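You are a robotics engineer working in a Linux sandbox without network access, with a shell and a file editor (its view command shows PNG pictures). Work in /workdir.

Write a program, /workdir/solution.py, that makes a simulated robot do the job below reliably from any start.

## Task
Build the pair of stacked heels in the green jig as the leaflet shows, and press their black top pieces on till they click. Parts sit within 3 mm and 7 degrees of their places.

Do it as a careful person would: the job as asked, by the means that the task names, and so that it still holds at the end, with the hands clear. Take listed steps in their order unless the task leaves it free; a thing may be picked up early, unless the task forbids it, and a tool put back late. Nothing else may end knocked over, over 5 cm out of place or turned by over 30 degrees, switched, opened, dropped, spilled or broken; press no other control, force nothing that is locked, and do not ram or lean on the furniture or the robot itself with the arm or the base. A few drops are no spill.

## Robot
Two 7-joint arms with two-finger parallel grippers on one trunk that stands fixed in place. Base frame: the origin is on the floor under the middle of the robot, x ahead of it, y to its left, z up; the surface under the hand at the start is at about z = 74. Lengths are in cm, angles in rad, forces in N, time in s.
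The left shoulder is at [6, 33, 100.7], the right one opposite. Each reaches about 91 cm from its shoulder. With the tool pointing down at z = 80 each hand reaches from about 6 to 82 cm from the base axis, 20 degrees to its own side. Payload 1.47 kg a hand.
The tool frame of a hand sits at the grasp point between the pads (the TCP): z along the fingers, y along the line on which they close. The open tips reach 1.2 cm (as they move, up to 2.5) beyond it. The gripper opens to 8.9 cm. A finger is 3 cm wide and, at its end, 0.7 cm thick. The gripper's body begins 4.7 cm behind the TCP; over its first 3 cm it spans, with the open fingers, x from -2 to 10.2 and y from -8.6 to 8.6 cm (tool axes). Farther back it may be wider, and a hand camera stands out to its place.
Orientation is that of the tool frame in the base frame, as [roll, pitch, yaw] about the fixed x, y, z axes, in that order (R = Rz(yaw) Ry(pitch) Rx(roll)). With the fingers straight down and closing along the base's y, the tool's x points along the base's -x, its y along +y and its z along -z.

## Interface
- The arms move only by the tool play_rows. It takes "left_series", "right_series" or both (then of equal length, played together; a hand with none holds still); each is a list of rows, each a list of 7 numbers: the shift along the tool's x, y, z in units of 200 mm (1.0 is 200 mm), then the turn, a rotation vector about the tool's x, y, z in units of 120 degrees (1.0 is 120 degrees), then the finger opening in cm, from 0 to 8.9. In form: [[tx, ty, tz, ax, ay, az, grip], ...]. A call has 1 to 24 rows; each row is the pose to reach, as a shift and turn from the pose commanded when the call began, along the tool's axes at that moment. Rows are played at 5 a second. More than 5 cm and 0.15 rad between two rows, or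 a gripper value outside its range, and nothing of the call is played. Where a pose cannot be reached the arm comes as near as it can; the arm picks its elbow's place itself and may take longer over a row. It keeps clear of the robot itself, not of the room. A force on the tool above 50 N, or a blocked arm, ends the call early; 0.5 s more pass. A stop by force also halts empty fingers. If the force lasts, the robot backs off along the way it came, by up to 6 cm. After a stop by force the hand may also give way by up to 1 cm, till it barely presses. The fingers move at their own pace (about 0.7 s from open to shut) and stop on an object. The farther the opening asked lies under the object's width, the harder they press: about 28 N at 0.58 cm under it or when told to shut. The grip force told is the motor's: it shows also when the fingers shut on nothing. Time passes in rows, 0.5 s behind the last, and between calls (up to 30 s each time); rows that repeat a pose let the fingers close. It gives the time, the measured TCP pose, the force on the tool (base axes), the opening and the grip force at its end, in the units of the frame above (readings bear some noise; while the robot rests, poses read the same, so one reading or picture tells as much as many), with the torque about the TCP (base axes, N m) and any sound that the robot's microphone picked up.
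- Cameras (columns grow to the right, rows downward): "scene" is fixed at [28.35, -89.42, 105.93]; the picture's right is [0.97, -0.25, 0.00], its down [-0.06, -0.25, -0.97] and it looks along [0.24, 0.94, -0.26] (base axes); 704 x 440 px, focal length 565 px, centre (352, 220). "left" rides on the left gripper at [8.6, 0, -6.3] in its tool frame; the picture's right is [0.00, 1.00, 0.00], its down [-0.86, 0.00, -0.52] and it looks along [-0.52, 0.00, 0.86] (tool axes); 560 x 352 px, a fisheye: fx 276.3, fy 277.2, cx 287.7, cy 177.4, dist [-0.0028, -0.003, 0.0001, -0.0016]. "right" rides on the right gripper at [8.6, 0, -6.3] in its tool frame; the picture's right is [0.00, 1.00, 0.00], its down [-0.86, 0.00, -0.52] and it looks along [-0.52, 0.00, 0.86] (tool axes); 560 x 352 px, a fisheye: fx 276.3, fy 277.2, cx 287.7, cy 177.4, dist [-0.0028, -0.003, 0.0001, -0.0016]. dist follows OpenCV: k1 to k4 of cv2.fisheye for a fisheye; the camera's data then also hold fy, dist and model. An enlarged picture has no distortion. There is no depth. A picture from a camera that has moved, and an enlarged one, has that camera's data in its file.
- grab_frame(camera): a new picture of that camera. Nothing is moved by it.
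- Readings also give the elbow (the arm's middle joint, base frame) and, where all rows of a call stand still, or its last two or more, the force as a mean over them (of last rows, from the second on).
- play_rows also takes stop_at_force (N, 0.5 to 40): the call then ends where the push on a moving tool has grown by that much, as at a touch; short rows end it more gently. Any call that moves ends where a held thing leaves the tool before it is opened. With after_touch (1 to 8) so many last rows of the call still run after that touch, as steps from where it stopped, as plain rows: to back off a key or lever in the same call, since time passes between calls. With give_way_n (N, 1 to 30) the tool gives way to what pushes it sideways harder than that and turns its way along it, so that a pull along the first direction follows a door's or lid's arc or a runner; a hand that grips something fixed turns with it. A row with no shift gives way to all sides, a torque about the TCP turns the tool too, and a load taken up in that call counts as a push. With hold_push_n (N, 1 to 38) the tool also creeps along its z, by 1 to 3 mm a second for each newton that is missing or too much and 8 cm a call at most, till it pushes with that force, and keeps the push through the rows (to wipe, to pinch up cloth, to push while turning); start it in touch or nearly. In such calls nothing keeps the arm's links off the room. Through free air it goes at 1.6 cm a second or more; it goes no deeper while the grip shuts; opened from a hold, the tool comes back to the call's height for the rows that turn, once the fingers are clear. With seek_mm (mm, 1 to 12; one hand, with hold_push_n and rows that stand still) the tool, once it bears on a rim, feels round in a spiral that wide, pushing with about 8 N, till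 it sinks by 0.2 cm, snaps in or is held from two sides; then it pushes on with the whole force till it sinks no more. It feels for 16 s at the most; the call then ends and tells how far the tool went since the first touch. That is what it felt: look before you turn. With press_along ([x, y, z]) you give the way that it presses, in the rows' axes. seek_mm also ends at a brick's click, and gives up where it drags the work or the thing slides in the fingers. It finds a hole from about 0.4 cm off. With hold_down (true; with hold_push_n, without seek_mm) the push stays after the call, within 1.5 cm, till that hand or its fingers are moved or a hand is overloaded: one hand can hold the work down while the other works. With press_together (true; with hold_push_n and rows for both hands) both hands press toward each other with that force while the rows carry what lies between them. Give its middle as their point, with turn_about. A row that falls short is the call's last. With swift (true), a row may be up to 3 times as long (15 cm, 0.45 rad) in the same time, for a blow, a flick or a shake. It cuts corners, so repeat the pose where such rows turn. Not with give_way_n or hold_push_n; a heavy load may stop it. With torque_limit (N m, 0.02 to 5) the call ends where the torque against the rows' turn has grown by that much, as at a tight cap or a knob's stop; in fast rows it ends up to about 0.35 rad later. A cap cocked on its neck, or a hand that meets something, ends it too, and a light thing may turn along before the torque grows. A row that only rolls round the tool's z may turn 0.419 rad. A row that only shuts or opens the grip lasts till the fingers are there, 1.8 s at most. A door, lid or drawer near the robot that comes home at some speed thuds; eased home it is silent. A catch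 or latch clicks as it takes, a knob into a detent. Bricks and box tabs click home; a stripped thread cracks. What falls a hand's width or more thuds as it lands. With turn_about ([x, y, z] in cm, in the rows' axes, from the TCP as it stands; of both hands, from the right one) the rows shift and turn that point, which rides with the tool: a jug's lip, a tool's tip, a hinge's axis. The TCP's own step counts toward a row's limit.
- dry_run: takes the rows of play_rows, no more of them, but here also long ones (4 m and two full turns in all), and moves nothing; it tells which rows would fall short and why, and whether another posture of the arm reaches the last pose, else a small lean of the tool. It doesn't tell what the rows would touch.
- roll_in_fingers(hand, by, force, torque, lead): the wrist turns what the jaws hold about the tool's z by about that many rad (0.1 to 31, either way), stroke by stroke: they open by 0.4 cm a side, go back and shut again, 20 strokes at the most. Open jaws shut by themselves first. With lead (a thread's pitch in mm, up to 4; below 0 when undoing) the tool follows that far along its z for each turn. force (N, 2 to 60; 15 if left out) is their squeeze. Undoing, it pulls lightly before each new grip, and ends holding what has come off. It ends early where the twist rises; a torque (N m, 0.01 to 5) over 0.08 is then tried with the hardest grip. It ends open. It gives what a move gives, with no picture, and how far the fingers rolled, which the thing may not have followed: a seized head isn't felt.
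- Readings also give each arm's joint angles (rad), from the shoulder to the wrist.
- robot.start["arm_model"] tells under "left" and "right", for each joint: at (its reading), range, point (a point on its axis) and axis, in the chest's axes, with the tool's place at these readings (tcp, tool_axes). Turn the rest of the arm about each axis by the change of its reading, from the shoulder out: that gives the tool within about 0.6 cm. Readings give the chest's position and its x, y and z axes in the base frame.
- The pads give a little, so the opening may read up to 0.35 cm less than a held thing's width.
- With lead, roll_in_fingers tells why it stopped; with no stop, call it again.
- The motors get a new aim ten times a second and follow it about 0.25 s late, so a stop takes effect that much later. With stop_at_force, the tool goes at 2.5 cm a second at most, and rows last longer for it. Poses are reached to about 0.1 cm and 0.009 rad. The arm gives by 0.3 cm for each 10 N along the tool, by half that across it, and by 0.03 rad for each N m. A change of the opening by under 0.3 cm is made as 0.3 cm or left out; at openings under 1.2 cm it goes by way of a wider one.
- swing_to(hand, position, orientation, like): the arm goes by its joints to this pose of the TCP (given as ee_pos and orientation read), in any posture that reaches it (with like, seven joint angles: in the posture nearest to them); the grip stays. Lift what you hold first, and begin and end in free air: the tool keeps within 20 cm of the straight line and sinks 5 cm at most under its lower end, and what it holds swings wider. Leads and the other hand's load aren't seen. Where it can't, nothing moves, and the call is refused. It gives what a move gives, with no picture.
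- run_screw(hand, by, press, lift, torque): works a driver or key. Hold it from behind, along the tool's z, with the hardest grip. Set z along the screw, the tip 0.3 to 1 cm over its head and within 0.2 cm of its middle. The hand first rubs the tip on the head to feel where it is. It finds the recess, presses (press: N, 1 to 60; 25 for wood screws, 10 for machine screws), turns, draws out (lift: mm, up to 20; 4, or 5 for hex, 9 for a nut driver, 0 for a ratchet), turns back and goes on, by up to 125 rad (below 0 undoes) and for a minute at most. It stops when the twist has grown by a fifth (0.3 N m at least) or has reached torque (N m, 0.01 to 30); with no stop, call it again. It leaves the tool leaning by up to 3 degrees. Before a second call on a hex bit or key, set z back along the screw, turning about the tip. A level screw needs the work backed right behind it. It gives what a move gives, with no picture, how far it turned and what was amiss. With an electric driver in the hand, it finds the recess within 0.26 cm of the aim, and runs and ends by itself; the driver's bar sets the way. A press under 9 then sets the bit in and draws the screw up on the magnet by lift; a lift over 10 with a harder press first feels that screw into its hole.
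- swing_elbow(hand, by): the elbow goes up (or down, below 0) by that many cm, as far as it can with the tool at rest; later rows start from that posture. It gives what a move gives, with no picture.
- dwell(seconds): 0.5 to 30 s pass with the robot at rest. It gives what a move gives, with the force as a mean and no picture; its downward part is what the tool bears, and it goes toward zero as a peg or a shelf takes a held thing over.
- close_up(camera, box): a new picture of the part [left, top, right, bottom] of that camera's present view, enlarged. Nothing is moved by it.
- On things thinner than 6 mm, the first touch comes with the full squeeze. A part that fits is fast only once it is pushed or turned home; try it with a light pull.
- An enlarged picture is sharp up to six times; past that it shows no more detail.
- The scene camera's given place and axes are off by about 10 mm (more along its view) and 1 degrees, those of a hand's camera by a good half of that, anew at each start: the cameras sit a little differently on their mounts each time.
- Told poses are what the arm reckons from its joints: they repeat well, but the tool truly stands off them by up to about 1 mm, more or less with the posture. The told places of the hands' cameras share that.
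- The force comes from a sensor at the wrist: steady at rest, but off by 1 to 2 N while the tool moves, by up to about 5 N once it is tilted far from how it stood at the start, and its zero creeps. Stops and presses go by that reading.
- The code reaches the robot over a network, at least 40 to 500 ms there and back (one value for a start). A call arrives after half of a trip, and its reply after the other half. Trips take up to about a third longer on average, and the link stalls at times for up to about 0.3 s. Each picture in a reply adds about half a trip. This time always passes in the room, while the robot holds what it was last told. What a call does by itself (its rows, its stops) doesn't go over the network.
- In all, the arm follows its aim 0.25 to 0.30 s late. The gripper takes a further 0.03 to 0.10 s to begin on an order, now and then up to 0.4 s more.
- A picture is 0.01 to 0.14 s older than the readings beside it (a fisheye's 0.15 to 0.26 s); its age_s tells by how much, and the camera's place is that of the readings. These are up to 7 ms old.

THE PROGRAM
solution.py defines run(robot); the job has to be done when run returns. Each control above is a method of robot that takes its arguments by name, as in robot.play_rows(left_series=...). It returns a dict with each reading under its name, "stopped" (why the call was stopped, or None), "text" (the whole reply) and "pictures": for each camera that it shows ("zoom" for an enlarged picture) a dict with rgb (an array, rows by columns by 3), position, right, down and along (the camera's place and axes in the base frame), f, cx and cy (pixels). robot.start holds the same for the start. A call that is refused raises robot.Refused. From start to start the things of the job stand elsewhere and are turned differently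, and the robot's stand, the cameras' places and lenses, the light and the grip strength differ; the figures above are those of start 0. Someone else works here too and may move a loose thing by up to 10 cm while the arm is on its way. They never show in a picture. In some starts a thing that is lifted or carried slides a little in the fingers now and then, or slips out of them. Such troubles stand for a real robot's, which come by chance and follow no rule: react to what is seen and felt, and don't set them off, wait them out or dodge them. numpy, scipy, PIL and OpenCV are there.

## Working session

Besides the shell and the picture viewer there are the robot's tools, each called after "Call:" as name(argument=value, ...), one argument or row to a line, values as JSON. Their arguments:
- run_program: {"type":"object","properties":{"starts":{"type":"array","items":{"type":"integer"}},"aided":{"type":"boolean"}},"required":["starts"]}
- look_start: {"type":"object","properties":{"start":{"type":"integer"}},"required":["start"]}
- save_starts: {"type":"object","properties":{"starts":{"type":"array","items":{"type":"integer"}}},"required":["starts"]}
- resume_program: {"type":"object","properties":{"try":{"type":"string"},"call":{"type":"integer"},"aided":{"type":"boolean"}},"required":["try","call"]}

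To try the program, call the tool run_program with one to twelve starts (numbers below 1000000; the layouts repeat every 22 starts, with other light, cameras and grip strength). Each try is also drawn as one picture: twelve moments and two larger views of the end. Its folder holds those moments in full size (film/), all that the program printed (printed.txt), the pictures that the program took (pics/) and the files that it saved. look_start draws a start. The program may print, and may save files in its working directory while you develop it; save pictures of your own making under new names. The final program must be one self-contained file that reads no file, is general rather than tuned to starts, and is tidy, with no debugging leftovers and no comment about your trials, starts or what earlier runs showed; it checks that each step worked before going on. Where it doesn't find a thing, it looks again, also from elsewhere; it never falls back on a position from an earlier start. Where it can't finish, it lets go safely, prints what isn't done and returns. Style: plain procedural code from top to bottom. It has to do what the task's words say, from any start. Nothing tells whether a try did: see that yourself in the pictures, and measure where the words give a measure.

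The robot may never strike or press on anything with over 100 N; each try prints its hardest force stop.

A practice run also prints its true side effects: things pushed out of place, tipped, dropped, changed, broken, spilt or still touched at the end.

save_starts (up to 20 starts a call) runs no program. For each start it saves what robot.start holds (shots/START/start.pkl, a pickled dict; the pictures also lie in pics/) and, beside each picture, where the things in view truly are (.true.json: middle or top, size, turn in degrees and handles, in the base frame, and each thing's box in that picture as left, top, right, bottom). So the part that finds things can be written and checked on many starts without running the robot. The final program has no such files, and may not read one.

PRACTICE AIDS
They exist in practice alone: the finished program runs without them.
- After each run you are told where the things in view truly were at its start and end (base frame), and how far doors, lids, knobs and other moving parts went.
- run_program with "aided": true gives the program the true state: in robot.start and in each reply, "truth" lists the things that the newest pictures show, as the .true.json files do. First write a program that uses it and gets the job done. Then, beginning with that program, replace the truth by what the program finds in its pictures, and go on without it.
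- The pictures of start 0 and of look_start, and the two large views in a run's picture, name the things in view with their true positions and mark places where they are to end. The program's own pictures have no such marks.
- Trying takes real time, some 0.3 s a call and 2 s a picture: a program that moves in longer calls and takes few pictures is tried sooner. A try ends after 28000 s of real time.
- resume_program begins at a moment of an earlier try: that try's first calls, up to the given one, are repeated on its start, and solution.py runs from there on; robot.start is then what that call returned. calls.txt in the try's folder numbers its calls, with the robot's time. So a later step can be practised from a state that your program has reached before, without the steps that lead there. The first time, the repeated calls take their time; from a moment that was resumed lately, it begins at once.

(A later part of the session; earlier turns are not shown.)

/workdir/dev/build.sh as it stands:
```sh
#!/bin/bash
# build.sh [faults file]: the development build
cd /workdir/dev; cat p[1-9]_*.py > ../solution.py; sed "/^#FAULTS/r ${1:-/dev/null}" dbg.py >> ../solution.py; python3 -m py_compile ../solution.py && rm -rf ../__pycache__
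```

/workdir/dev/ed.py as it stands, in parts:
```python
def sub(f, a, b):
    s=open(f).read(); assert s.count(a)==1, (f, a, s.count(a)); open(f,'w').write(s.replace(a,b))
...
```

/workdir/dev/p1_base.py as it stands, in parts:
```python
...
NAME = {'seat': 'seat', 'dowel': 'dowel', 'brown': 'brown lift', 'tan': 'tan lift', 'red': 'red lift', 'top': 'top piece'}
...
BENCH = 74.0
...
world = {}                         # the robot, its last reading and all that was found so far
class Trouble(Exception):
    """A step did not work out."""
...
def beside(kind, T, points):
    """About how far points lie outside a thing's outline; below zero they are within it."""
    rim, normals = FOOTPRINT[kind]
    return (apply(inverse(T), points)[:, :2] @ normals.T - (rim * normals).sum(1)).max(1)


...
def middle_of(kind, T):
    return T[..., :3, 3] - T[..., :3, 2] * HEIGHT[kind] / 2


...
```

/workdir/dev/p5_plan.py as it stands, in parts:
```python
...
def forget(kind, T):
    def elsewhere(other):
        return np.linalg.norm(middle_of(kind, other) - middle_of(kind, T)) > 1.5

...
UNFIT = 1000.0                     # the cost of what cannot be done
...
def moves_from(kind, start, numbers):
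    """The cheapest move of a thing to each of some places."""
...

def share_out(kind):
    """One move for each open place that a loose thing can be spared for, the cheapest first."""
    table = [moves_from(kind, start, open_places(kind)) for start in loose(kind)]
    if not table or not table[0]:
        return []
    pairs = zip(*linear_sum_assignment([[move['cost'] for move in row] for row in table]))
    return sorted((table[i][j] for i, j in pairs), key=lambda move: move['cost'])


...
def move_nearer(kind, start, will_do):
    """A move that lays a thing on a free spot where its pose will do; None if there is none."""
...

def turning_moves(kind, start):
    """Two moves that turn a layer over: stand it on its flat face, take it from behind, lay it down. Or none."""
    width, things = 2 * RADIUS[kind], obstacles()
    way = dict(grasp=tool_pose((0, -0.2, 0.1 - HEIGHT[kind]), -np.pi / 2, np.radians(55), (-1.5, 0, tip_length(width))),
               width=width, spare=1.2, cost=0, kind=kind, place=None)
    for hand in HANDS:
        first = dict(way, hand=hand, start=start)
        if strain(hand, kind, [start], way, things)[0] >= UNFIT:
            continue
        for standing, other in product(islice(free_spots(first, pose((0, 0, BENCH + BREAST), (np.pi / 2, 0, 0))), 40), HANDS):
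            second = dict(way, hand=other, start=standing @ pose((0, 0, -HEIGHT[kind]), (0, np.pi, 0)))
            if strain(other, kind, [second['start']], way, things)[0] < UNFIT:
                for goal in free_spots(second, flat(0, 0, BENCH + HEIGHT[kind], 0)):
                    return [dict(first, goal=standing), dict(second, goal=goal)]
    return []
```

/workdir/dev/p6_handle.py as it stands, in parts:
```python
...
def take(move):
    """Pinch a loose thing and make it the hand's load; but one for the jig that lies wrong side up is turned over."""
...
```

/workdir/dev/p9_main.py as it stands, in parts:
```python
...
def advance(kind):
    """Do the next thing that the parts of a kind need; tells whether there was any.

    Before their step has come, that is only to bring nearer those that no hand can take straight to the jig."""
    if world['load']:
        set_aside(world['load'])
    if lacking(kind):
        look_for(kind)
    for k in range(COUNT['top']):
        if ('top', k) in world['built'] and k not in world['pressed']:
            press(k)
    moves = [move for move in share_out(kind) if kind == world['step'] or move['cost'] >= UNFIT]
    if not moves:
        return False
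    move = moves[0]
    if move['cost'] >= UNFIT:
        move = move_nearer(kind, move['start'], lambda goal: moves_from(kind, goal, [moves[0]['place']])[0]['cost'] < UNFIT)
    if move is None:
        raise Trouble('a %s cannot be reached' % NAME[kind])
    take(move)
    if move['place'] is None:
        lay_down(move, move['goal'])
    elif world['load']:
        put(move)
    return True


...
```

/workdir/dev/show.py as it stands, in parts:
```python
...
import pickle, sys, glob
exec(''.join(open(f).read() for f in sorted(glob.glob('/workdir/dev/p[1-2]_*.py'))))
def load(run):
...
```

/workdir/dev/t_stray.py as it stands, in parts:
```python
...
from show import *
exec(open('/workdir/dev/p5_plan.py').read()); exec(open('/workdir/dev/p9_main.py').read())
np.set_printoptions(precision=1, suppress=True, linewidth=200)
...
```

```bash
cd /workdir; for s in 45 46 49 51; do echo "== $s"; grep -h "examine\|look for\|PRINT\|sits False\|===== [a-z]* [a-z]* None\|upturned top" runs/019_start$s/log.txt | cut -c1-200 | head -70; done | head -220
```

```text
== 45
[48 104] ===== seat right None 0.0 (53.12 -40.45 75.61 | 0.3 -0.1 -71.2) (37.00 -3.00 76.80 | 90.0 -0.0 134.0) (0.00 0.67 1.04 | 180.0 -55.0 -90.0)
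[59 142] ===== look for seat [ 53.38 -39.12  84.12]
[66 158] examine [ 61.   -20.95] 0.58 0.49 0.46 0.45 0.45 none
[70 197] examine [ 56.83 -41.85] 0.85 (56.75 -41.76 75.50 | 0.0 0.0 -83.5) [ 56.75 -41.76  74.75] seat[56.8, -41.8, 74.7] y-84.0 t0
[158 405] ===== brown right None 0.0 (48.15 -1.99 74.95 | -0.4 0.1 -158.6) (37.00 -3.00 76.80 | 90.0 -0.0 134.0) (0.00 0.73 1.58 | 180.0 -55.0 -90.0)
[169 434] PRINT edge brown
[169 434] ===== look for brown [38.11 -1.9  77.55]
[175 446] examine [36.36 -3.33] 0.50 0.48 0.48 0.48 0.47 none
[181 488] examine [36.05 -2.7 ] 0.72 0.51 0.50 0.50 0.50 (37.00 -2.96 76.72 | 90.1 0.0 133.5) [36.64 -3.31 76.72] lift[36.6, -3.3, 76.8] y134.0 t90
[189 534] PRINT Trouble: INJECTED drop.
[189 534] ===== look for brown [ 73.41 -19.16  84.09]
[195 546] examine [ 73.42 -18.61] 0.69 (73.45 -18.76 75.00 | 0.0 0.0 -179.2) [ 73.45 -18.76  74.5 ] lift[73.5, -18.8, 74.5] y-179.0 t0
[205 571] PRINT Trouble: INJECTED drop.
[205 571] ===== look for brown [61.24 -9.09 83.59]
[211 584] examine [61.17 -8.95] 0.67 0.65 0.54 0.54 0.51 (61.25 -9.10 77.42 | 0.4 -0.8 -90.0) [61.26 -9.11 76.92] seat[61.3, -9.1, 75.7] y-90.0 t0 lift[61.2, -9.1, 77.0] y-91.0 t0 dowe[60.8, -8.0, 77.
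[213 616] ===== brown right None 0.3 (37.00 -2.96 76.72 | 90.1 0.0 133.5) (47.00 -2.25 76.31 | 35.7 0.0 126.8) (-0.00 1.18 -0.50 | 0.0 -89.9 90.0)
[225 652] ===== look for brown [46.   -3.01 76.61]
[234 679] examine [46.9  -2.13] 0.73 (46.82 -2.39 75.00 | 0.0 0.0 126.2) [46.82 -2.39 74.5 ] lift[46.8, -2.4, 74.5] y126.0 t0
[276 783] PRINT Trouble: INJECTED drop.
[276 783] ===== look for tan [ 61.14 -25.03  83.84]
[282 797] examine [ 61.66 -27.17] 0.78 (61.81 -27.13 76.67 | -0.3 -0.3 -92.9) [ 61.81 -27.13  76.17] lift[61.6, -27.2, 76.0] y-93.0 t0
[296 830] PRINT Trouble: INJECTED drop.
[296 830] ===== look for tan [ 61.02 -20.94  82.1 ]
[302 845] examine [ 61.03 -20.75] 0.76 0.29 0.26 0.00 0.00 (61.31 -20.91 78.51 | -0.0 -0.4 -90.0) [ 61.31 -20.92  78.01] seat[61.3, -20.9, 75.7] y-91.0 t0 lift[61.2, -20.9, 77.0] y-90.0 t0 dowe[60.9, 
[312 871] PRINT Trouble: INJECTED drop.
[312 871] ===== look for red [ 61.05 -26.05  84.14]
[318 884] examine [ 62.24 -27.04] 0.72 0.35 0.34 (62.42 -27.04 76.66 | 1.0 1.1 -75.8) [ 62.43 -27.03  76.16] lift[62.2, -27.2, 76.0] y-76.0 t0
[331 916] PRINT Trouble: INJECTED drop.
[331 916] ===== look for red [ 61.06 -20.99  82.85]
[337 929] examine [ 61.   -20.72] 0.71 0.51 0.43 0.42 0.32 (61.25 -20.81 79.45 | 0.6 -0.6 -87.3) [ 61.25 -20.82  78.95] seat[61.3, -20.9, 75.7] y-91.0 t0 lift[61.2, -20.9, 77.0] y-90.0 t0 dowe[60.9, -
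[350 961] PRINT Trouble: INJECTED drop.
[350 961] ===== look for red [61.63 -9.26 84.49]
[357 977] examine [61.52 -9.1 ] 0.74 0.65 0.28 0.26 0.00 (62.10 -9.18 80.46 | -28.2 -0.8 -94.1) [61.86 -9.17 80.02] seat[61.3, -9.1, 75.7] y-90.0 t0 lift[61.2, -9.1, 77.0] y-90.0 t0 dowe[60.9, -10.2, 
[367 1000] PRINT Trouble: INJECTED drop.
[367 1000] ===== look for red [60.91 -9.04 84.1 ]
[373 1011] examine [61.16 -9.09] 0.72 0.40 0.36 0.31 0.30 (61.24 -9.02 79.46 | 1.0 -0.3 -90.9) [61.25 -9.02 78.96] seat[61.3, -9.1, 75.7] y-90.0 t0 lift[61.2, -9.1, 77.0] y-90.0 t0 dowe[60.9, -8.0, 77
[375 1016] ===== top left None 0.0 (40.70 7.42 74.97 | 0.0 -0.2 -74.6) (46.00 0.00 76.80 | 90.0 -0.0 90.6) (0.00 0.84 1.66 | 180.0 -55.0 -90.0)
[387 1056] PRINT edge top
[387 1056] ===== look for top [47.67 -0.01 77.61]
[393 1069] examine [45.4   0.54] 0.50 0.48 0.43 0.43 0.42 none
[399 1106] examine [45.67 -0.04] 0.54 0.52 0.51 0.43 0.33 none
[409 1154] examine [33.02 51.36] 0.46 0.46 0.45 0.43 0.42 none
[415 1192] examine [89.69 50.8 ] 0.49 0.47 0.47 0.47 0.45 none
[419 1224] examine [84.16 51.71] 0.46 0.46 0.44 0.43 0.42 none
[437 1290] examine [45.32 -0.04] 0.59 0.59 0.53 0.52 0.49 (46.09 0.03 76.83 | 89.1 0.6 89.2) [45.59  0.03 76.83] iece[45.5, 0.0, 76.5] y91.0 t90
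[441 1326] upturned top False holes 0.25
[448 1343] PRINT Trouble: INJECTED drop.
[448 1343] ===== look for top [ 57.16 -20.9   84.48]
[454 1354] examine [50.53 -9.07] 0.71 (50.14 -9.40 75.00 | 0.0 0.0 -123.3) [50.14 -9.4  74.5 ] iece[49.9, -9.3, 74.5] y-123.0 t0
[457 1358] upturned top False holes 0.17
[464 1375] PRINT Trouble: INJECTED drop.
[464 1375] ===== look for top [ 60.98 -11.99  83.91]
[470 1387] examine [ 61.43 -15.55] 0.63 0.63 0.63 0.63 0.63 (61.66 -15.67 76.96 | -2.2 -12.5 -78.0) [ 61.66 -15.78  76.47] iece[61.4, -15.8, 76.5] y102.0 t167
[473 1418] upturned top True holes 0.68
[473 1418] ===== top left None 1.3 (61.70 -15.61 76.93 | -1.8 -14.9 -77.3) (49.00 9.00 75.00 | 0.0 0.0 -29.2) (0.00 -0.25 1.44 | 180.0 0.0 0.0)
[484 1452] ===== top left None 0.0 (49.00 9.00 75.00 | 0.0 0.0 -29.2) (49.00 9.00 76.80 | 90.0 0.0 60.8) (0.00 0.84 1.66 | 180.0 -55.0 -90.0)
[496 1488] ===== top right None 0.0 (48.13 9.49 76.80 | 90.0 0.0 -119.2) (49.00 9.00 75.00 | 0.0 0.0 94.2) (0.00 0.84 1.66 | 180.0 -55.0 -90.0)
[509 1528] ===== look for top [48.15  8.94 76.92]
[515 1539] examine [48.84  9.02] 0.76 (48.41 8.98 75.00 | 0.0 0.0 94.3) [48.41  8.98 74.5 ] iece[48.7, 9.0, 74.5] y94.0 t0
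[518 1542] upturned top False holes 0.13
[526 1564] PRINT Trouble: INJECTED drop.
[526 1564] ===== look for top [ 61.   -18.38  83.91]
[532 1577] examine [ 61.69 -14.58] 0.60 0.46 0.44 0.43 0.38 (62.05 -14.43 76.49 | -2.2 1.8 -103.5) [ 62.03 -14.41  75.99] iece[61.8, -14.4, 76.0] y77.0 t180
[535 1608] upturned top True holes 0.72
[535 1608] ===== top right None 1.9 (62.06 -14.38 76.48 | -0.7 0.6 -102.7) (49.00 9.00 75.00 | 0.0 0.0 -135.7) (0.00 -0.25 1.44 | 180.0 0.0 180.0)
[544 1632] ===== top right None 0.0 (49.00 9.00 75.00 | 0.0 0.0 -135.7) (49.00 9.00 76.80 | 90.0 0.0 -135.8) (0.00 0.84 1.66 | 180.0 -55.0 -90.0)
[554 1661] ===== top left None 0.0 (49.70 8.28 76.80 | 90.0 0.0 44.2) (49.00 9.00 75.00 | 0.0 0.0 100.9) (0.00 0.84 1.66 | 180.0 -55.0 -90.0)
[566 1696] ===== look for top [48.25  8.81 76.74]
[572 1708] examine [49.56  9.2 ] 0.82 0.51 0.49 (49.23 9.04 75.00 | 0.0 0.0 101.0) [49.23  9.04 74.5 ] iece[49.4, 9.1, 74.5] y101.0 t0
[576 1719] upturned top False holes 0.15
== 46
[48 109] ===== top right None 0.9 (89.41 -35.51 74.99 | 0.0 -0.1 118.0) (46.00 3.00 75.00 | 0.0 0.0 132.0) (0.00 0.34 1.94 | -180.0 -40.0 -90.0)
[63 167] ===== seat right None 0.0 (47.18 -12.36 75.56 | 0.0 0.0 -111.1) (37.00 0.00 76.80 | 90.0 -0.0 136.8) (0.00 0.67 1.04 | 180.0 -55.0 -90.0)
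[76 210] PRINT edge seat
[76 210] ===== look for seat [37.73  0.76 77.39]
[82 223] examine [36.36 -0.58] 0.46 0.46 0.44 0.43 0.43 none
[88 268] examine [66.02 -3.83] 0.48 0.48 0.48 0.47 0.46 none
[92 306] examine [36.39 -0.14] 0.44 0.44 0.41 0.38 0.38 none
[96 346] examine [ 66.59 -16.14] 0.58 0.52 0.47 0.46 0.46 none
[102 386] examine [66.05 -3.92] 0.55 0.54 0.50 0.48 0.47 none
[112 438] examine [ 66.06 -17.07] 0.54 0.49 0.47 0.47 0.45 none
[119 485] examine [36.4  -3.38] 0.43 0.38 0.37 0.36 0.36 none
[132 547] examine [35.47 -0.5 ] 0.51 0.50 0.46 0.44 0.40 none
[136 587] examine [66.19 -3.92] 0.51 0.48 0.48 0.46 0.45 none
[142 631] examine [ 65.62 -16.45] 0.50 0.49 0.49 0.48 0.48 none
[155 696] examine [34.83 -1.73] 0.65 0.48 0.48 0.41 0.38 (35.76 -1.14 76.83 | 90.0 0.3 -42.9) [36.27 -0.59 76.83] seat[36.4, -0.6, 76.9] y137.0 t90
[169 762] ===== seat right None 0.3 (35.76 -1.14 76.83 | 90.0 0.3 -42.9) (45.76 -8.60 75.73 | 144.5 0.2 31.1) (-0.00 1.11 -0.75 | 0.0 90.0 -89.7)
[172 768] PRINT Trouble: a seat is not where it was.
[172 768] ===== look for seat [36.27 -0.59 76.83]
[178 781] examine [36.62 -0.35] 0.47 0.46 0.45 0.45 0.44 none
[184 824] examine [36.38 -0.2 ] 0.65 0.48 0.44 0.43 0.43 (36.94 0.00 76.85 | 89.6 4.9 137.1) [36.43 -0.55 76.84] seat[36.4, -0.6, 76.9] y137.0 t90
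[184 824] ===== seat right None 0.3 (36.94 0.00 76.85 | 89.6 4.9 137.1) (45.32 -7.86 76.52 | 35.1 2.8 -153.1) (-0.09 1.10 -0.74 | 180.0 -89.6 -85.1)
[195 889] ===== look for seat [45.98 -9.   76.96]
[201 903] examine [45.32 -7.76] 0.91 (45.29 -7.84 75.50 | 0.0 0.0 -154.4) [45.29 -7.84 74.75] seat[45.3, -8.0, 74.7] y-154.0 t0
[274 1083] ===== brown right None 0.0 (50.80 -57.59 74.97 | 0.1 -0.4 84.6) (43.00 -6.00 76.80 | 90.0 0.0 126.1) (0.00 0.73 1.58 | 180.0 -55.0 -90.0)
[287 1119] PRINT edge brown
[287 1119] ===== look for brown [44.31 -5.04 77.56]
[293 1132] examine [42.46 -6.18] 0.76 0.50 0.50 0.48 0.44 (43.02 -5.92 76.77 | 89.9 -0.2 125.8) [42.62 -6.21 76.77] lift[42.6, -6.2, 76.8] y126.0 t90
[303 1186] PRINT Trouble: INJECTED drop.
[303 1186] ===== look for brown [65.11  3.31 83.95]
[309 1199] examine [63.91  4.03] 0.80 0.33 0.31 (63.65 4.10 75.93 | 21.5 0.2 179.6) [63.66  3.92 75.46] lift[63.8, 4.0, 75.5] y180.0 t21
[323 1233] ===== brown right None 0.3 (43.02 -5.92 76.77 | 89.9 -0.2 125.8) (36.96 7.25 76.31 | 35.5 -0.1 -178.3) (0.00 1.18 -0.50 | 180.0 -89.9 -90.2)
[334 1268] ===== look for brown [37.04  6.03 76.65]
[343 1297] examine [36.94  7.15] 0.81 (36.89 6.92 75.00 | 0.0 0.0 -178.9) [36.89  6.92 74.5 ] lift[36.8, 6.9, 74.5] y-179.0 t0
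[353 1322] PRINT Trouble: INJECTED drop.
[353 1322] ===== look for brown [ 66.25 -18.65  83.84]
[359 1336] examine [ 64.11 -25.02] 0.78 (64.13 -25.20 75.75 | -10.7 14.3 -128.2) [ 64.13 -25.04  75.27] lift[64.1, -25.0, 75.3] y52.0 t163
[386 1401] PRINT Trouble: INJECTED drop.
[386 1401] ===== look for tan [66.19 -3.96 82.45]
[392 1415] examine [66.14 -3.88] 0.76 0.50 0.00 0.00 0.00 (66.19 -3.94 78.45 | -0.0 -0.2 -88.0) [66.19 -3.94 77.95] seat[66.3, -4.0, 75.7] y-90.0 t0 lift[66.3, -4.0, 77.0] y-90.0 t0 dowe[65.9, -2.9, 7
[404 1448] PRINT Trouble: INJECTED drop.
[404 1448] ===== look for tan [ 67.53 -21.47  83.92]
[410 1461] examine [ 66.17 -24.7 ] 0.83 (66.34 -24.86 75.80 | -9.5 16.5 -121.4) [ 66.34 -24.69  75.33] lift[66.2, -24.6, 75.3] y-122.0 t19
[433 1515] PRINT Trouble: INJECTED drop.
[433 1515] ===== look for red [ 65.92 -11.03  83.92]
[439 1528] examine [ 67.34 -10.5 ] 0.79 (67.41 -10.63 76.56 | 0.2 0.5 -103.9) [ 67.42 -10.63  76.06] lift[67.2, -10.6, 76.0] y-104.0 t0
[449 1554] PRINT Trouble: INJECTED drop.
[449 1554] ===== look for red [ 65.96 -12.41  83.89]
[453 1562] sits False red 0.47 (66.45 -3.81 79.47 | -0.0 -0.0 -89.6) seat[66.3, -4.0, 75.7] y-90.0 t0 lift[66.3, -4.0, 77.0] y-90.0 t0 lift[66.2, -3.9, 78.0] y-88.0 t0
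[455 1565] sits False red 0.43 (66.44 -16.01 79.39 | 0.3 0.1 -90.3) seat[66.3, -15.9, 75.7] y-91.0 t0 lift[66.3, -16.0, 77.0] y90.0 t180 lift[66.1, -16.0, 78.0] y-90.0 t0
[481 1624] examine [ 64.45 -13.76] 0.49 0.46 0.46 0.46 0.44 none
[494 1685] examine [ 65.23 -15.14] 0.82 0.46 0.40 0.37 0.35 (66.46 -10.93 78.46 | -3.5 -25.2 -77.5) [ 66.47 -11.15  78.01] lift[67.2, -10.6, 76.0] y-104.0 t0 lift[66.4, -11.2, 78.0] y-77.0 t25
[501 1713] PRINT Trouble: the fingers did not get hold of a red lift.
[504 1716] PRINT Trouble: a red lift is not where it was.
[504 1716] ===== look for red [ 66.47 -11.15  78.01]
[510 1730] examine [63.59 -8.7 ] 0.82 0.44 0.41 0.41 0.40 (65.87 -9.32 77.50 | 0.4 0.2 -45.9) [65.88 -9.32 77.  ] lift[65.7, -9.5, 77.0] y-46.0 t0
[510 1730] PRINT Trouble: a red lift cannot be reached.
[510 1730] PRINT Trouble: a red lift cannot be reached.
[510 1730] PRINT Trouble: a red lift cannot be reached.
[510 1730] PRINT Trouble: a red lift cannot be reached.
[510 1730] PRINT Trouble: a red lift cannot be reached.
[510 1730] PRINT Trouble: a red lift cannot be reached.
[510 1730] PRINT Trouble: a red lift cannot be reached.
[510 1730] PRINT Trouble: a red lift cannot be reached.
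[510 1730] PRINT Trouble: a red lift cannot be reached.
[510 1730] PRINT Trouble: a red lift cannot be reached.
[510 1730] PRINT Trouble: a red lift cannot be reached.
[510 1730] PRINT Trouble: a red lift cannot be reached.
[510 1730] PRINT Giving up: a red lift cannot be reached.
[511 1752] PRINT Not placed: 2 red lift, 2 top piece. Top pieces not pressed on: 2.
== 49
[47 98] ===== seat left None 0.0 (54.39 -31.31 75.53 | -0.1 0.1 57.7) (40.00 -3.00 76.80 | 90.0 0.0 43.3) (0.00 0.67 1.04 | 180.0 -55.0 -90.0)
[62 155] PRINT edge seat
[62 155] ===== look for seat [40.72 -3.82 77.53]
[68 168] examine [61.07  6.07] 0.53 0.50 0.50 0.49 0.49 none
[72 207] examine [39.25 -2.31] 0.77 0.55 0.54 0.53 0.52 (39.96 -3.01 76.85 | 89.9 -0.1 43.2) [39.44 -2.46 76.85] seat[39.5, -2.5, 76.9] y43.0 t90
[85 260] ===== seat left None 0.3 (39.96 -3.01 76.85 | 89.9 -0.1 43.2) (49.90 -5.01 76.51 | 35.5 -0.0 137.8) (0.00 1.11 -0.75 | 180.0 -89.9 -90.1)
[95 287] ===== look for seat [49.04 -5.96 76.79]
[101 299] examine [60.92  6.15] 0.59 0.59 0.50 0.49 0.49 none
[105 337] examine [49.87 -4.9 ] 0.85 (49.81 -4.96 75.50 | 0.0 0.0 137.5) [49.81 -4.96 74.75] seat[49.9, -5.1, 74.7] y138.0 t0
[176 493] ===== brown left None 0.0 (62.39 36.30 74.95 | 0.2 -0.4 142.5) (40.00 -3.00 76.80 | 90.0 0.0 43.3) (0.00 0.73 1.58 | 180.0 -55.0 -90.0)
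[187 523] PRINT edge brown
[187 523] ===== look for brown [41.13 -4.19 77.44]
[193 536] examine [39.85 -1.87] 0.80 0.55 0.35 0.35 0.33 (39.95 -2.96 76.81 | 89.9 -0.3 42.6) [39.61 -2.59 76.81] lift[39.7, -2.7, 76.8] y43.0 t90
[206 590] PRINT Trouble: INJECTED drop.
[206 590] ===== look for brown [61.16 -5.95 82.76]
[212 601] examine [61.15 -5.85] 0.69 0.66 0.59 0.59 0.56 (61.19 -5.88 77.49 | 1.1 0.4 -91.1) [61.2  -5.88 76.99] seat[61.3, -5.9, 75.7] y-90.0 t0 lift[61.2, -5.9, 77.0] y-91.0 t0 dowe[60.8, -4.8, 77.7
[214 611] ===== brown left None 0.3 (39.95 -2.96 76.81 | 89.9 -0.3 42.6) (49.17 -7.24 76.31 | 35.5 -0.2 7.9) (0.01 1.18 -0.50 | 180.0 -89.9 -90.3)
[228 656] ===== look for brown [48.99 -5.97 76.53]
[237 684] examine [49.25 -7.15] 0.80 (49.10 -7.06 75.00 | 0.0 0.0 8.1) [49.1  -7.06 74.5 ] lift[49.2, -7.1, 74.5] y8.0 t0
[249 709] PRINT Trouble: INJECTED drop.
[249 709] ===== look for brown [61.25  5.98 82.56]
[255 722] examine [61.06  6.14] 0.73 0.41 0.36 0.33 0.26 (61.19 6.08 77.53 | 0.8 -1.3 -87.4) [61.2   6.07 77.03] seat[61.3, 5.9, 75.7] y-90.0 t0 lift[61.2, 6.0, 77.0] y-87.0 t0 dowe[60.9, 4.9, 77.7] y
[269 756] PRINT Trouble: INJECTED drop.
[269 756] ===== look for tan [61.15  6.18 82.61]
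[275 768] examine [60.91  6.21] 0.77 0.31 0.30 0.00 0.00 (61.19 6.12 78.49 | -0.0 -0.4 -84.6) [61.19  6.11 77.99] seat[61.3, 5.9, 75.7] y-90.0 t0 lift[61.2, 6.0, 77.0] y-87.0 t0 dowe[60.9, 4.9, 77.7] 
[287 799] PRINT Trouble: INJECTED drop.
[287 799] ===== look for tan [59.43  4.04 83.95]
[293 812] examine [54.65  4.39] 0.82 (54.81 4.30 76.21 | 15.0 -13.7 -50.2) [54.98  4.29 75.74] lift[55.0, 4.2, 75.7] y-50.0 t20
[319 872] PRINT Trouble: INJECTED drop.
[319 872] ===== look for red [61.12  6.13 83.28]
[325 884] examine [60.86  6.21] 0.72 0.55 0.43 0.40 0.40 (61.17 6.16 79.49 | 0.7 -0.0 -83.4) [61.18  6.16 78.99] seat[61.3, 5.9, 75.7] y-90.0 t0 lift[61.3, 6.0, 77.0] y-87.0 t0 dowe[60.9, 4.9, 77.7] y
[327 890] sits False red 0.76 (61.16 6.16 79.42 | 0.2 0.1 -84.1) seat[61.3, 5.9, 75.7] y-90.0 t0 lift[61.3, 6.0, 77.0] y-87.0 t0 lift[61.2, 6.0, 78.0] y-86.0 t0 lift[61.1, 6.1, 79.0] y-84.0 t0
[340 914] PRINT Trouble: INJECTED drop.
[340 914] ===== look for red [61.01  6.05 81.03]
[346 926] examine [60.86  6.11] 0.73 0.35 0.00 0.00 0.00 (61.13 6.06 79.51 | 0.9 0.3 -87.6) [61.14  6.07 79.01] seat[61.3, 6.0, 75.7] y-89.0 t0 lift[61.2, 6.0, 77.0] y-87.0 t0 dowe[60.9, 4.9, 77.7] y-
[359 954] PRINT Trouble: INJECTED drop.
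[359 954] ===== look for red [61.07 -2.94 84.  ]
[365 967] examine [60.23  0.63] 0.77 (60.60 0.54 76.44 | -0.5 -0.1 -85.5) [60.6   0.54 75.94] lift[60.5, 0.5, 76.0] y94.0 t180
[378 997] PRINT Trouble: INJECTED drop.
[378 997] ===== look for red [60.95 -5.84 82.03]
[384 1010] examine [60.95 -5.78] 0.81 0.73 0.36 0.34 0.31 (61.13 -5.91 79.57 | 0.9 -0.9 -91.2) [61.14 -5.92 79.07] seat[61.3, -5.9, 75.7] y-90.0 t0 lift[61.2, -5.9, 77.0] y-91.0 t0 dowe[60.9, -4.8, 77
[386 1016] ===== top left None 0.0 (44.26 -31.24 74.97 | 0.1 0.0 69.5) (46.00 0.00 76.80 | 90.0 0.0 10.3) (0.00 0.84 1.66 | 180.0 -55.0 -90.0)
[396 1043] PRINT edge top
[396 1043] ===== look for top [46.32 -1.61 77.7 ]
[402 1056] examine [45.9   0.93] 0.51 0.49 0.49 0.48 0.47 none
[408 1092] examine [45.95  0.07] 0.52 0.51 0.49 0.49 0.43 none
[413 1129] upturned top False holes 0.31
[421 1149] PRINT Trouble: INJECTED drop.
[421 1149] ===== look for top [61.07 -6.01 82.82]
[427 1161] examine [60.63 -5.55] 0.74 0.46 0.40 0.40 0.36 (61.19 -5.91 80.66 | -0.2 -0.2 -91.4) [61.19 -5.91 80.16] seat[61.3, -5.9, 75.7] y-90.0 t0 lift[61.3, -5.9, 77.0] y-91.0 t0 dowe[60.9, -4.8, 7
[446 1215] PRINT Trouble: a top piece is not where it was.
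[446 1215] ===== look for top [45.31  0.7  74.49]
[452 1228] examine [46.   0.6] 0.52 0.50 0.49 0.49 0.47 none
[459 1274] examine [45.88  0.16] 0.58 0.57 0.44 0.43 0.43 (45.97 0.07 76.82 | 90.0 -0.0 9.8) [45.88  0.56 76.82] iece[46.0, 0.5, 76.5] y10.0 t90
[459 1274] ===== top left None 0.4 (45.97 0.07 76.82 | 90.0 -0.0 9.8) (46.94 -9.99 76.31 | 35.6 -0.0 43.6) (0.00 1.31 -0.50 | 0.0 -90.0 90.0)
[474 1349] ===== look for top [45.96 -9.04 76.6 ]
[480 1361] examine [46.44 -9.33] 0.79 (46.15 -9.21 75.00 | 0.0 0.0 40.8) [46.15 -9.21 74.5 ] iece[46.4, -9.5, 74.5] y41.0 t0
[485 1374] upturned top False holes 0.26
[511 1448] PRINT Both heels are built and their top pieces have clicked on.
== 51
[47 100] ===== seat right None 0.0 (59.84 -32.00 75.52 | 0.3 0.1 139.7) (46.00 0.00 76.80 | 90.0 0.0 129.5) (0.00 0.67 1.04 | 180.0 -55.0 -90.0)
[60 148] PRINT edge seat
[60 148] ===== look for seat [46.86  0.66 77.47]
[66 161] examine [61.19 -4.08] 0.54 0.45 0.44 0.43 0.42 none
[70 199] examine [45.22 -0.73] 0.83 0.49 0.46 0.45 0.44 (46.02 -0.08 76.75 | 90.1 -0.3 129.1) [45.44 -0.55 76.75] seat[45.4, -0.5, 76.9] y129.0 t90
[78 245] PRINT Trouble: a seat slipped out of the fingers.
[78 245] ===== look for seat [ 57.28 -15.27  84.59]
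[84 256] examine [61.15 -4.15] 0.45 0.43 0.43 0.41 0.40 none
[88 295] examine [ 58.83 -11.71] 0.81 0.29 (58.72 -11.93 76.94 | -0.0 -0.2 -125.7) [ 58.72 -11.93  76.19] seat[58.8, -11.9, 76.2] y-126.0 t0
[101 322] ===== seat right None 0.3 (46.02 -0.08 76.75 | 90.1 -0.3 129.1) (36.96 7.34 76.51 | 35.6 -0.2 -178.1) (0.01 1.11 -0.75 | 0.0 -89.9 89.7)
[110 346] ===== look for seat [37.04  6.06 76.86]
[119 375] examine [37.04  7.22] 0.89 (37.04 7.21 75.50 | 0.0 0.0 -178.7) [37.04  7.21 74.75] seat[37.0, 7.2, 74.7] y-179.0 t0
[126 391] PRINT Trouble: the fingers did not get hold of a seat.
[130 398] PRINT Trouble: a seat is not where it was.
[168 489] PRINT Trouble: a dowel slipped out of the fingers.
[168 489] ===== look for dowel [ 55.66 -19.31  86.77]
[174 501] examine [ 51.46 -23.6 ] 0.78 0.37 0.37 0.35 0.31 (50.02 -21.86 74.40 | -54.8 -90.0 0.0) [ 51.35 -23.74  74.4 ] dowe[51.3, -23.7, 74.4] y-145.0 t90
[186 539] PRINT Trouble: a dowel slipped out of the fingers.
```

View /workdir/runs/019_start46/film.png

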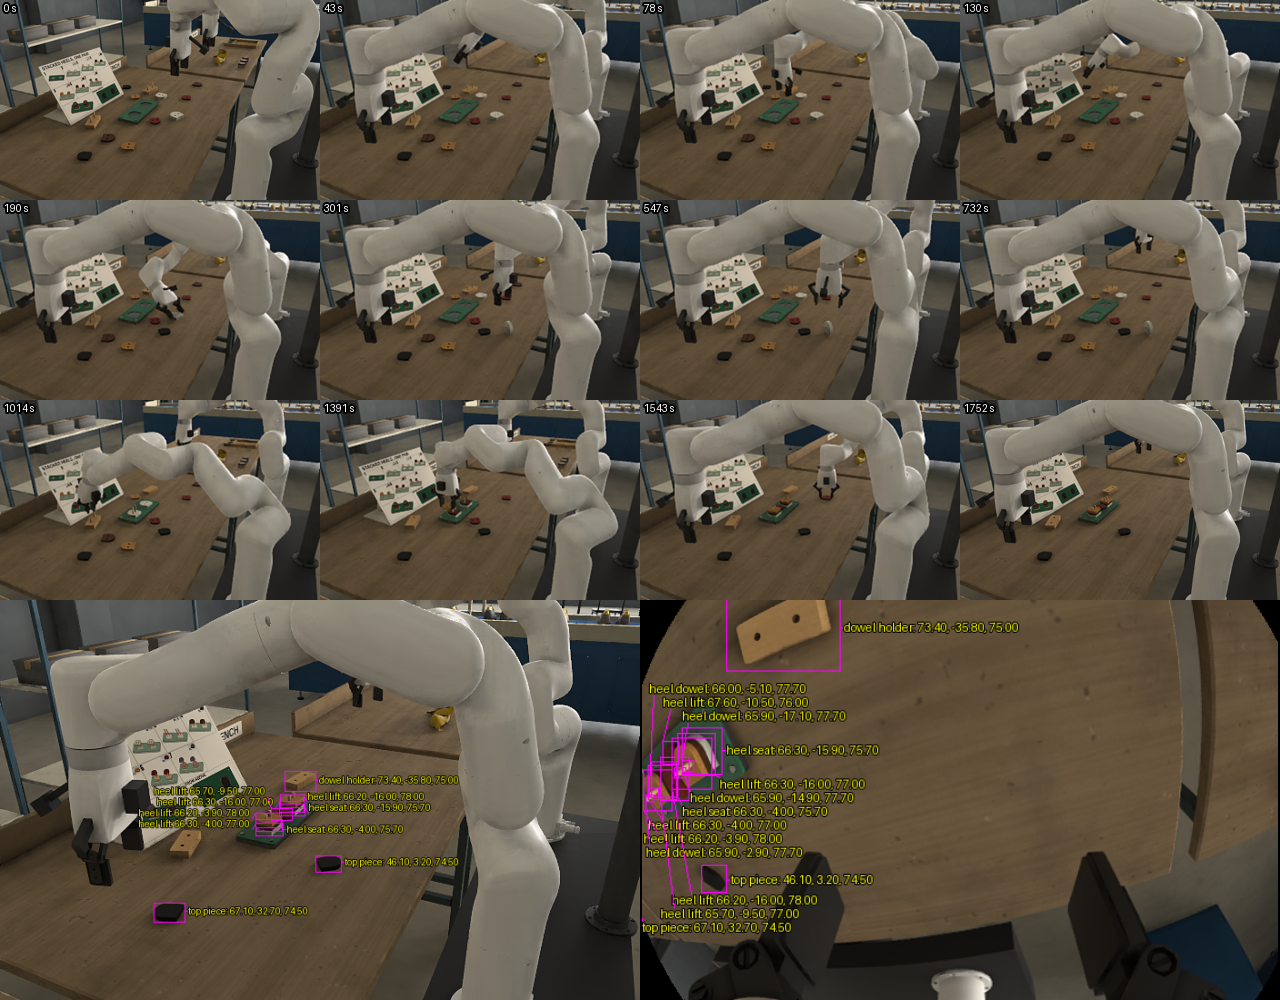

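```bash
cd /workdir/dev; cat > /tmp/e.py <<'EOF'
import sys; sys.path.insert(0,'/workdir/dev')
from ed import *
sub('p9_main.py', """    move = moves[0]
    if move['cost'] >= UNFIT:
        move = move_nearer(kind, move['start'], lambda goal: moves_from(kind, goal, [moves[0]['place']])[0]['cost'] < UNFIT)
    if move is None:
        raise Trouble('a %s cannot be reached' % NAME[kind])
    take(move)
""", """    move = next(filter(None, map(first_leg, moves)), None)
    if move is None:
        world['last spot'] = middle_of(kind, moves[0]['start'])
        forget(kind, moves[0]['start'])
        raise Trouble('a %s cannot be reached' % NAME[kind])
    take(move)
""")
sub('p5_plan.py', '''    """One move for each open place that a loose thing can be spared for, the cheapest first."""
''', '''    """One move for each open place that a loose thing can be spared for.

    What has fallen onto other things comes first, from the top down; then the cheapest move."""
''')
sub('p5_plan.py', """    return sorted((table[i][j] for i, j in pairs), key=lambda move: move['cost'])
""", """    return sorted((table[i][j] for i, j in pairs), key=lambda move: (-perch(kind, move['start']), move['cost']))
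""")
sub('p5_plan.py', '''def share_out(kind):
''', '''def perch(kind, T):
    """How high a loose thing lies on the jig or on a heel; zero if it is elsewhere."""
    middle = middle_of(kind, T)
    return middle[2] - BENCH if beside('jig', world['jig'], middle[None])[0] < 0 else 0.0


def share_out(kind):
''')
sub('p5_plan.py', '''def turning_moves(kind, start):
''', '''def first_leg(move):
    """The move itself or, where no hand can make it, one that brings its part to a better spot; None if neither."""
    if move['cost'] < UNFIT:
        return move
    return move_nearer(move['kind'], move['start'],
                       lambda goal: moves_from(move['kind'], goal, [move['place']])[0]['cost'] < UNFIT)


def turning_moves(kind, start):
''')
EOF
python3 /tmp/e.py; cat ed.py; cat t_plan.py; cat t_dowel.py
```

```text
def sub(f, a, b):
    s=open(f).read(); assert s.count(a)==1, (f, a, s.count(a)); open(f,'w').write(s.replace(a,b))
def cut(f, start, end, new):
    s=open(f).read(); i=s.index(start); j=s.index(end, i) if end else len(s); open(f,'w').write(s[:i]+new+s[j:])
import pickle, sys, time, glob
exec(''.join(open(f).read() for f in sorted(glob.glob('dev/p[1-5]_*.py'))))
L=pickle.load(open('dev/layouts.pkl','rb'))
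def desc(m):
    if m is None or m['cost']>=UNFIT: return 'X'
    g=m['grasp']; return '%s%d/%d:%.1f'%(m['hand'][0], round(np.degrees(azimuth_of(g if m['kind']!='dowel' else m['goal']@g))), round(np.degrees(np.arccos(-g[2,2]))), m['cost'])
def setup(st):
    import copy
    world.update(built=[], failed=[], shoulder={'left':np.array([6,33,100.7]),'right':np.array([6,-33,100.7])}, **copy.deepcopy(L[st]))
    for t in world['things']: t['dowels']=[t['T']@pose((x,0,3.2)) for x in HOLDER_HOLES] if t['kind']=='holder' else []
if __name__=='__main__':
  for st in map(int,sys.argv[1:]):
    setup(st); t0=time.time(); out=[]
    for kind in LAYERS:
        for m in share_out(kind):
            if m['cost']>=UNFIT:
                r=move_nearer(kind,m['start'],lambda g: moves_from(kind,g,[m['place']])[0]['cost']<UNFIT); out.append('[%s %s]'%(kind,desc(r)))
                if r: forget(kind,m['start']); enlist(kind,r['goal'],1)
    for kind in STEPS:
        while open_places(kind):
            m=share_out(kind)[0]; out.append(kind[:2]+' '+desc(m)); forget(kind,m['start']); world['built'].append((kind,m['place']))
    print(st,'%.0fs'%(time.time()-t0),' | '.join(out))
import sys; sys.path.insert(0,'dev')
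from t_plan import *
from collections import Counter
C=Counter()
for st in map(int,sys.argv[1:]):
    setup(st); t0=time.time(); rng=np.random.default_rng(st)
    for kind in LAYERS:
        for m in share_out(kind):
            if m['cost']>=UNFIT: forget(kind,m['start'])
    world['things']=[t for t in world['things'] if t['kind']!='seat']
    world['built']=[('seat',0),('seat',1),('dowel',0),('dowel',2),('dowel',3)]; res=''; O=obstacles(); bad=[]
    hs=loose('holder')
    while len(res)<24:
        mode=len(res)%3
        if mode<2:
            a=hs[rng.integers(2)][:3,3]; b=places('seat')[rng.integers(2)][:3,3]; p=b+(a-b)*rng.uniform(0,1)*mode+np.r_[rng.normal(0,3+2*mode,2),0]
            F=resting_dowels(p,O); T=F[rng.integers(1,21)][684]
            if abs(T[2,2])>0.5: continue
        else:
            k,X=O[rng.integers(len(O))] if rng.random()<0.5 else ('jig',world['jig'])
            if k=='dowel' or apart(X,world['jig'])>28: continue
            rim,nor=FOOTPRINT[k]; i=rng.integers(len(rim)); q=apply(X,np.r_[rim[i]+0.45*nor[i],0]); n=X[:3,:2]@nor[i]
            q[2]=74.4+1.5*(k=='seat'); T=lying(q,np.arctan2(n[1],n[0])+np.pi/2)
        P=apply(T,[(0,0,-z) for z in np.linspace(0,4.6,12)])
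        if min(outside(k,X,P).min() for k,X in O)<0.3 or before_leaflet(P).min()<1: continue
        if moves_from('dowel',T,[1])[0]['cost']<UNFIT: res+='d'
        elif move_nearer('dowel',T,lambda g: moves_from('dowel',g,[1])[0]['cost']<UNFIT): res+='n'
        else: res+='X'; bad.append((mode,(middle_of('dowel',T)-world['jig'][:3,3]).round(1).tolist(),round(np.degrees(np.arctan2(T[1,2],T[0,2]))),round(T[2,2],1)))
        C[mode,res[-1]]+=1
    print(st,'%.0fs'%(time.time()-t0),res,bad,flush=True)
print(sorted(C.items()))
```

```bash
cd /workdir; dev/build.sh
echo ok
```

```text
ok
```

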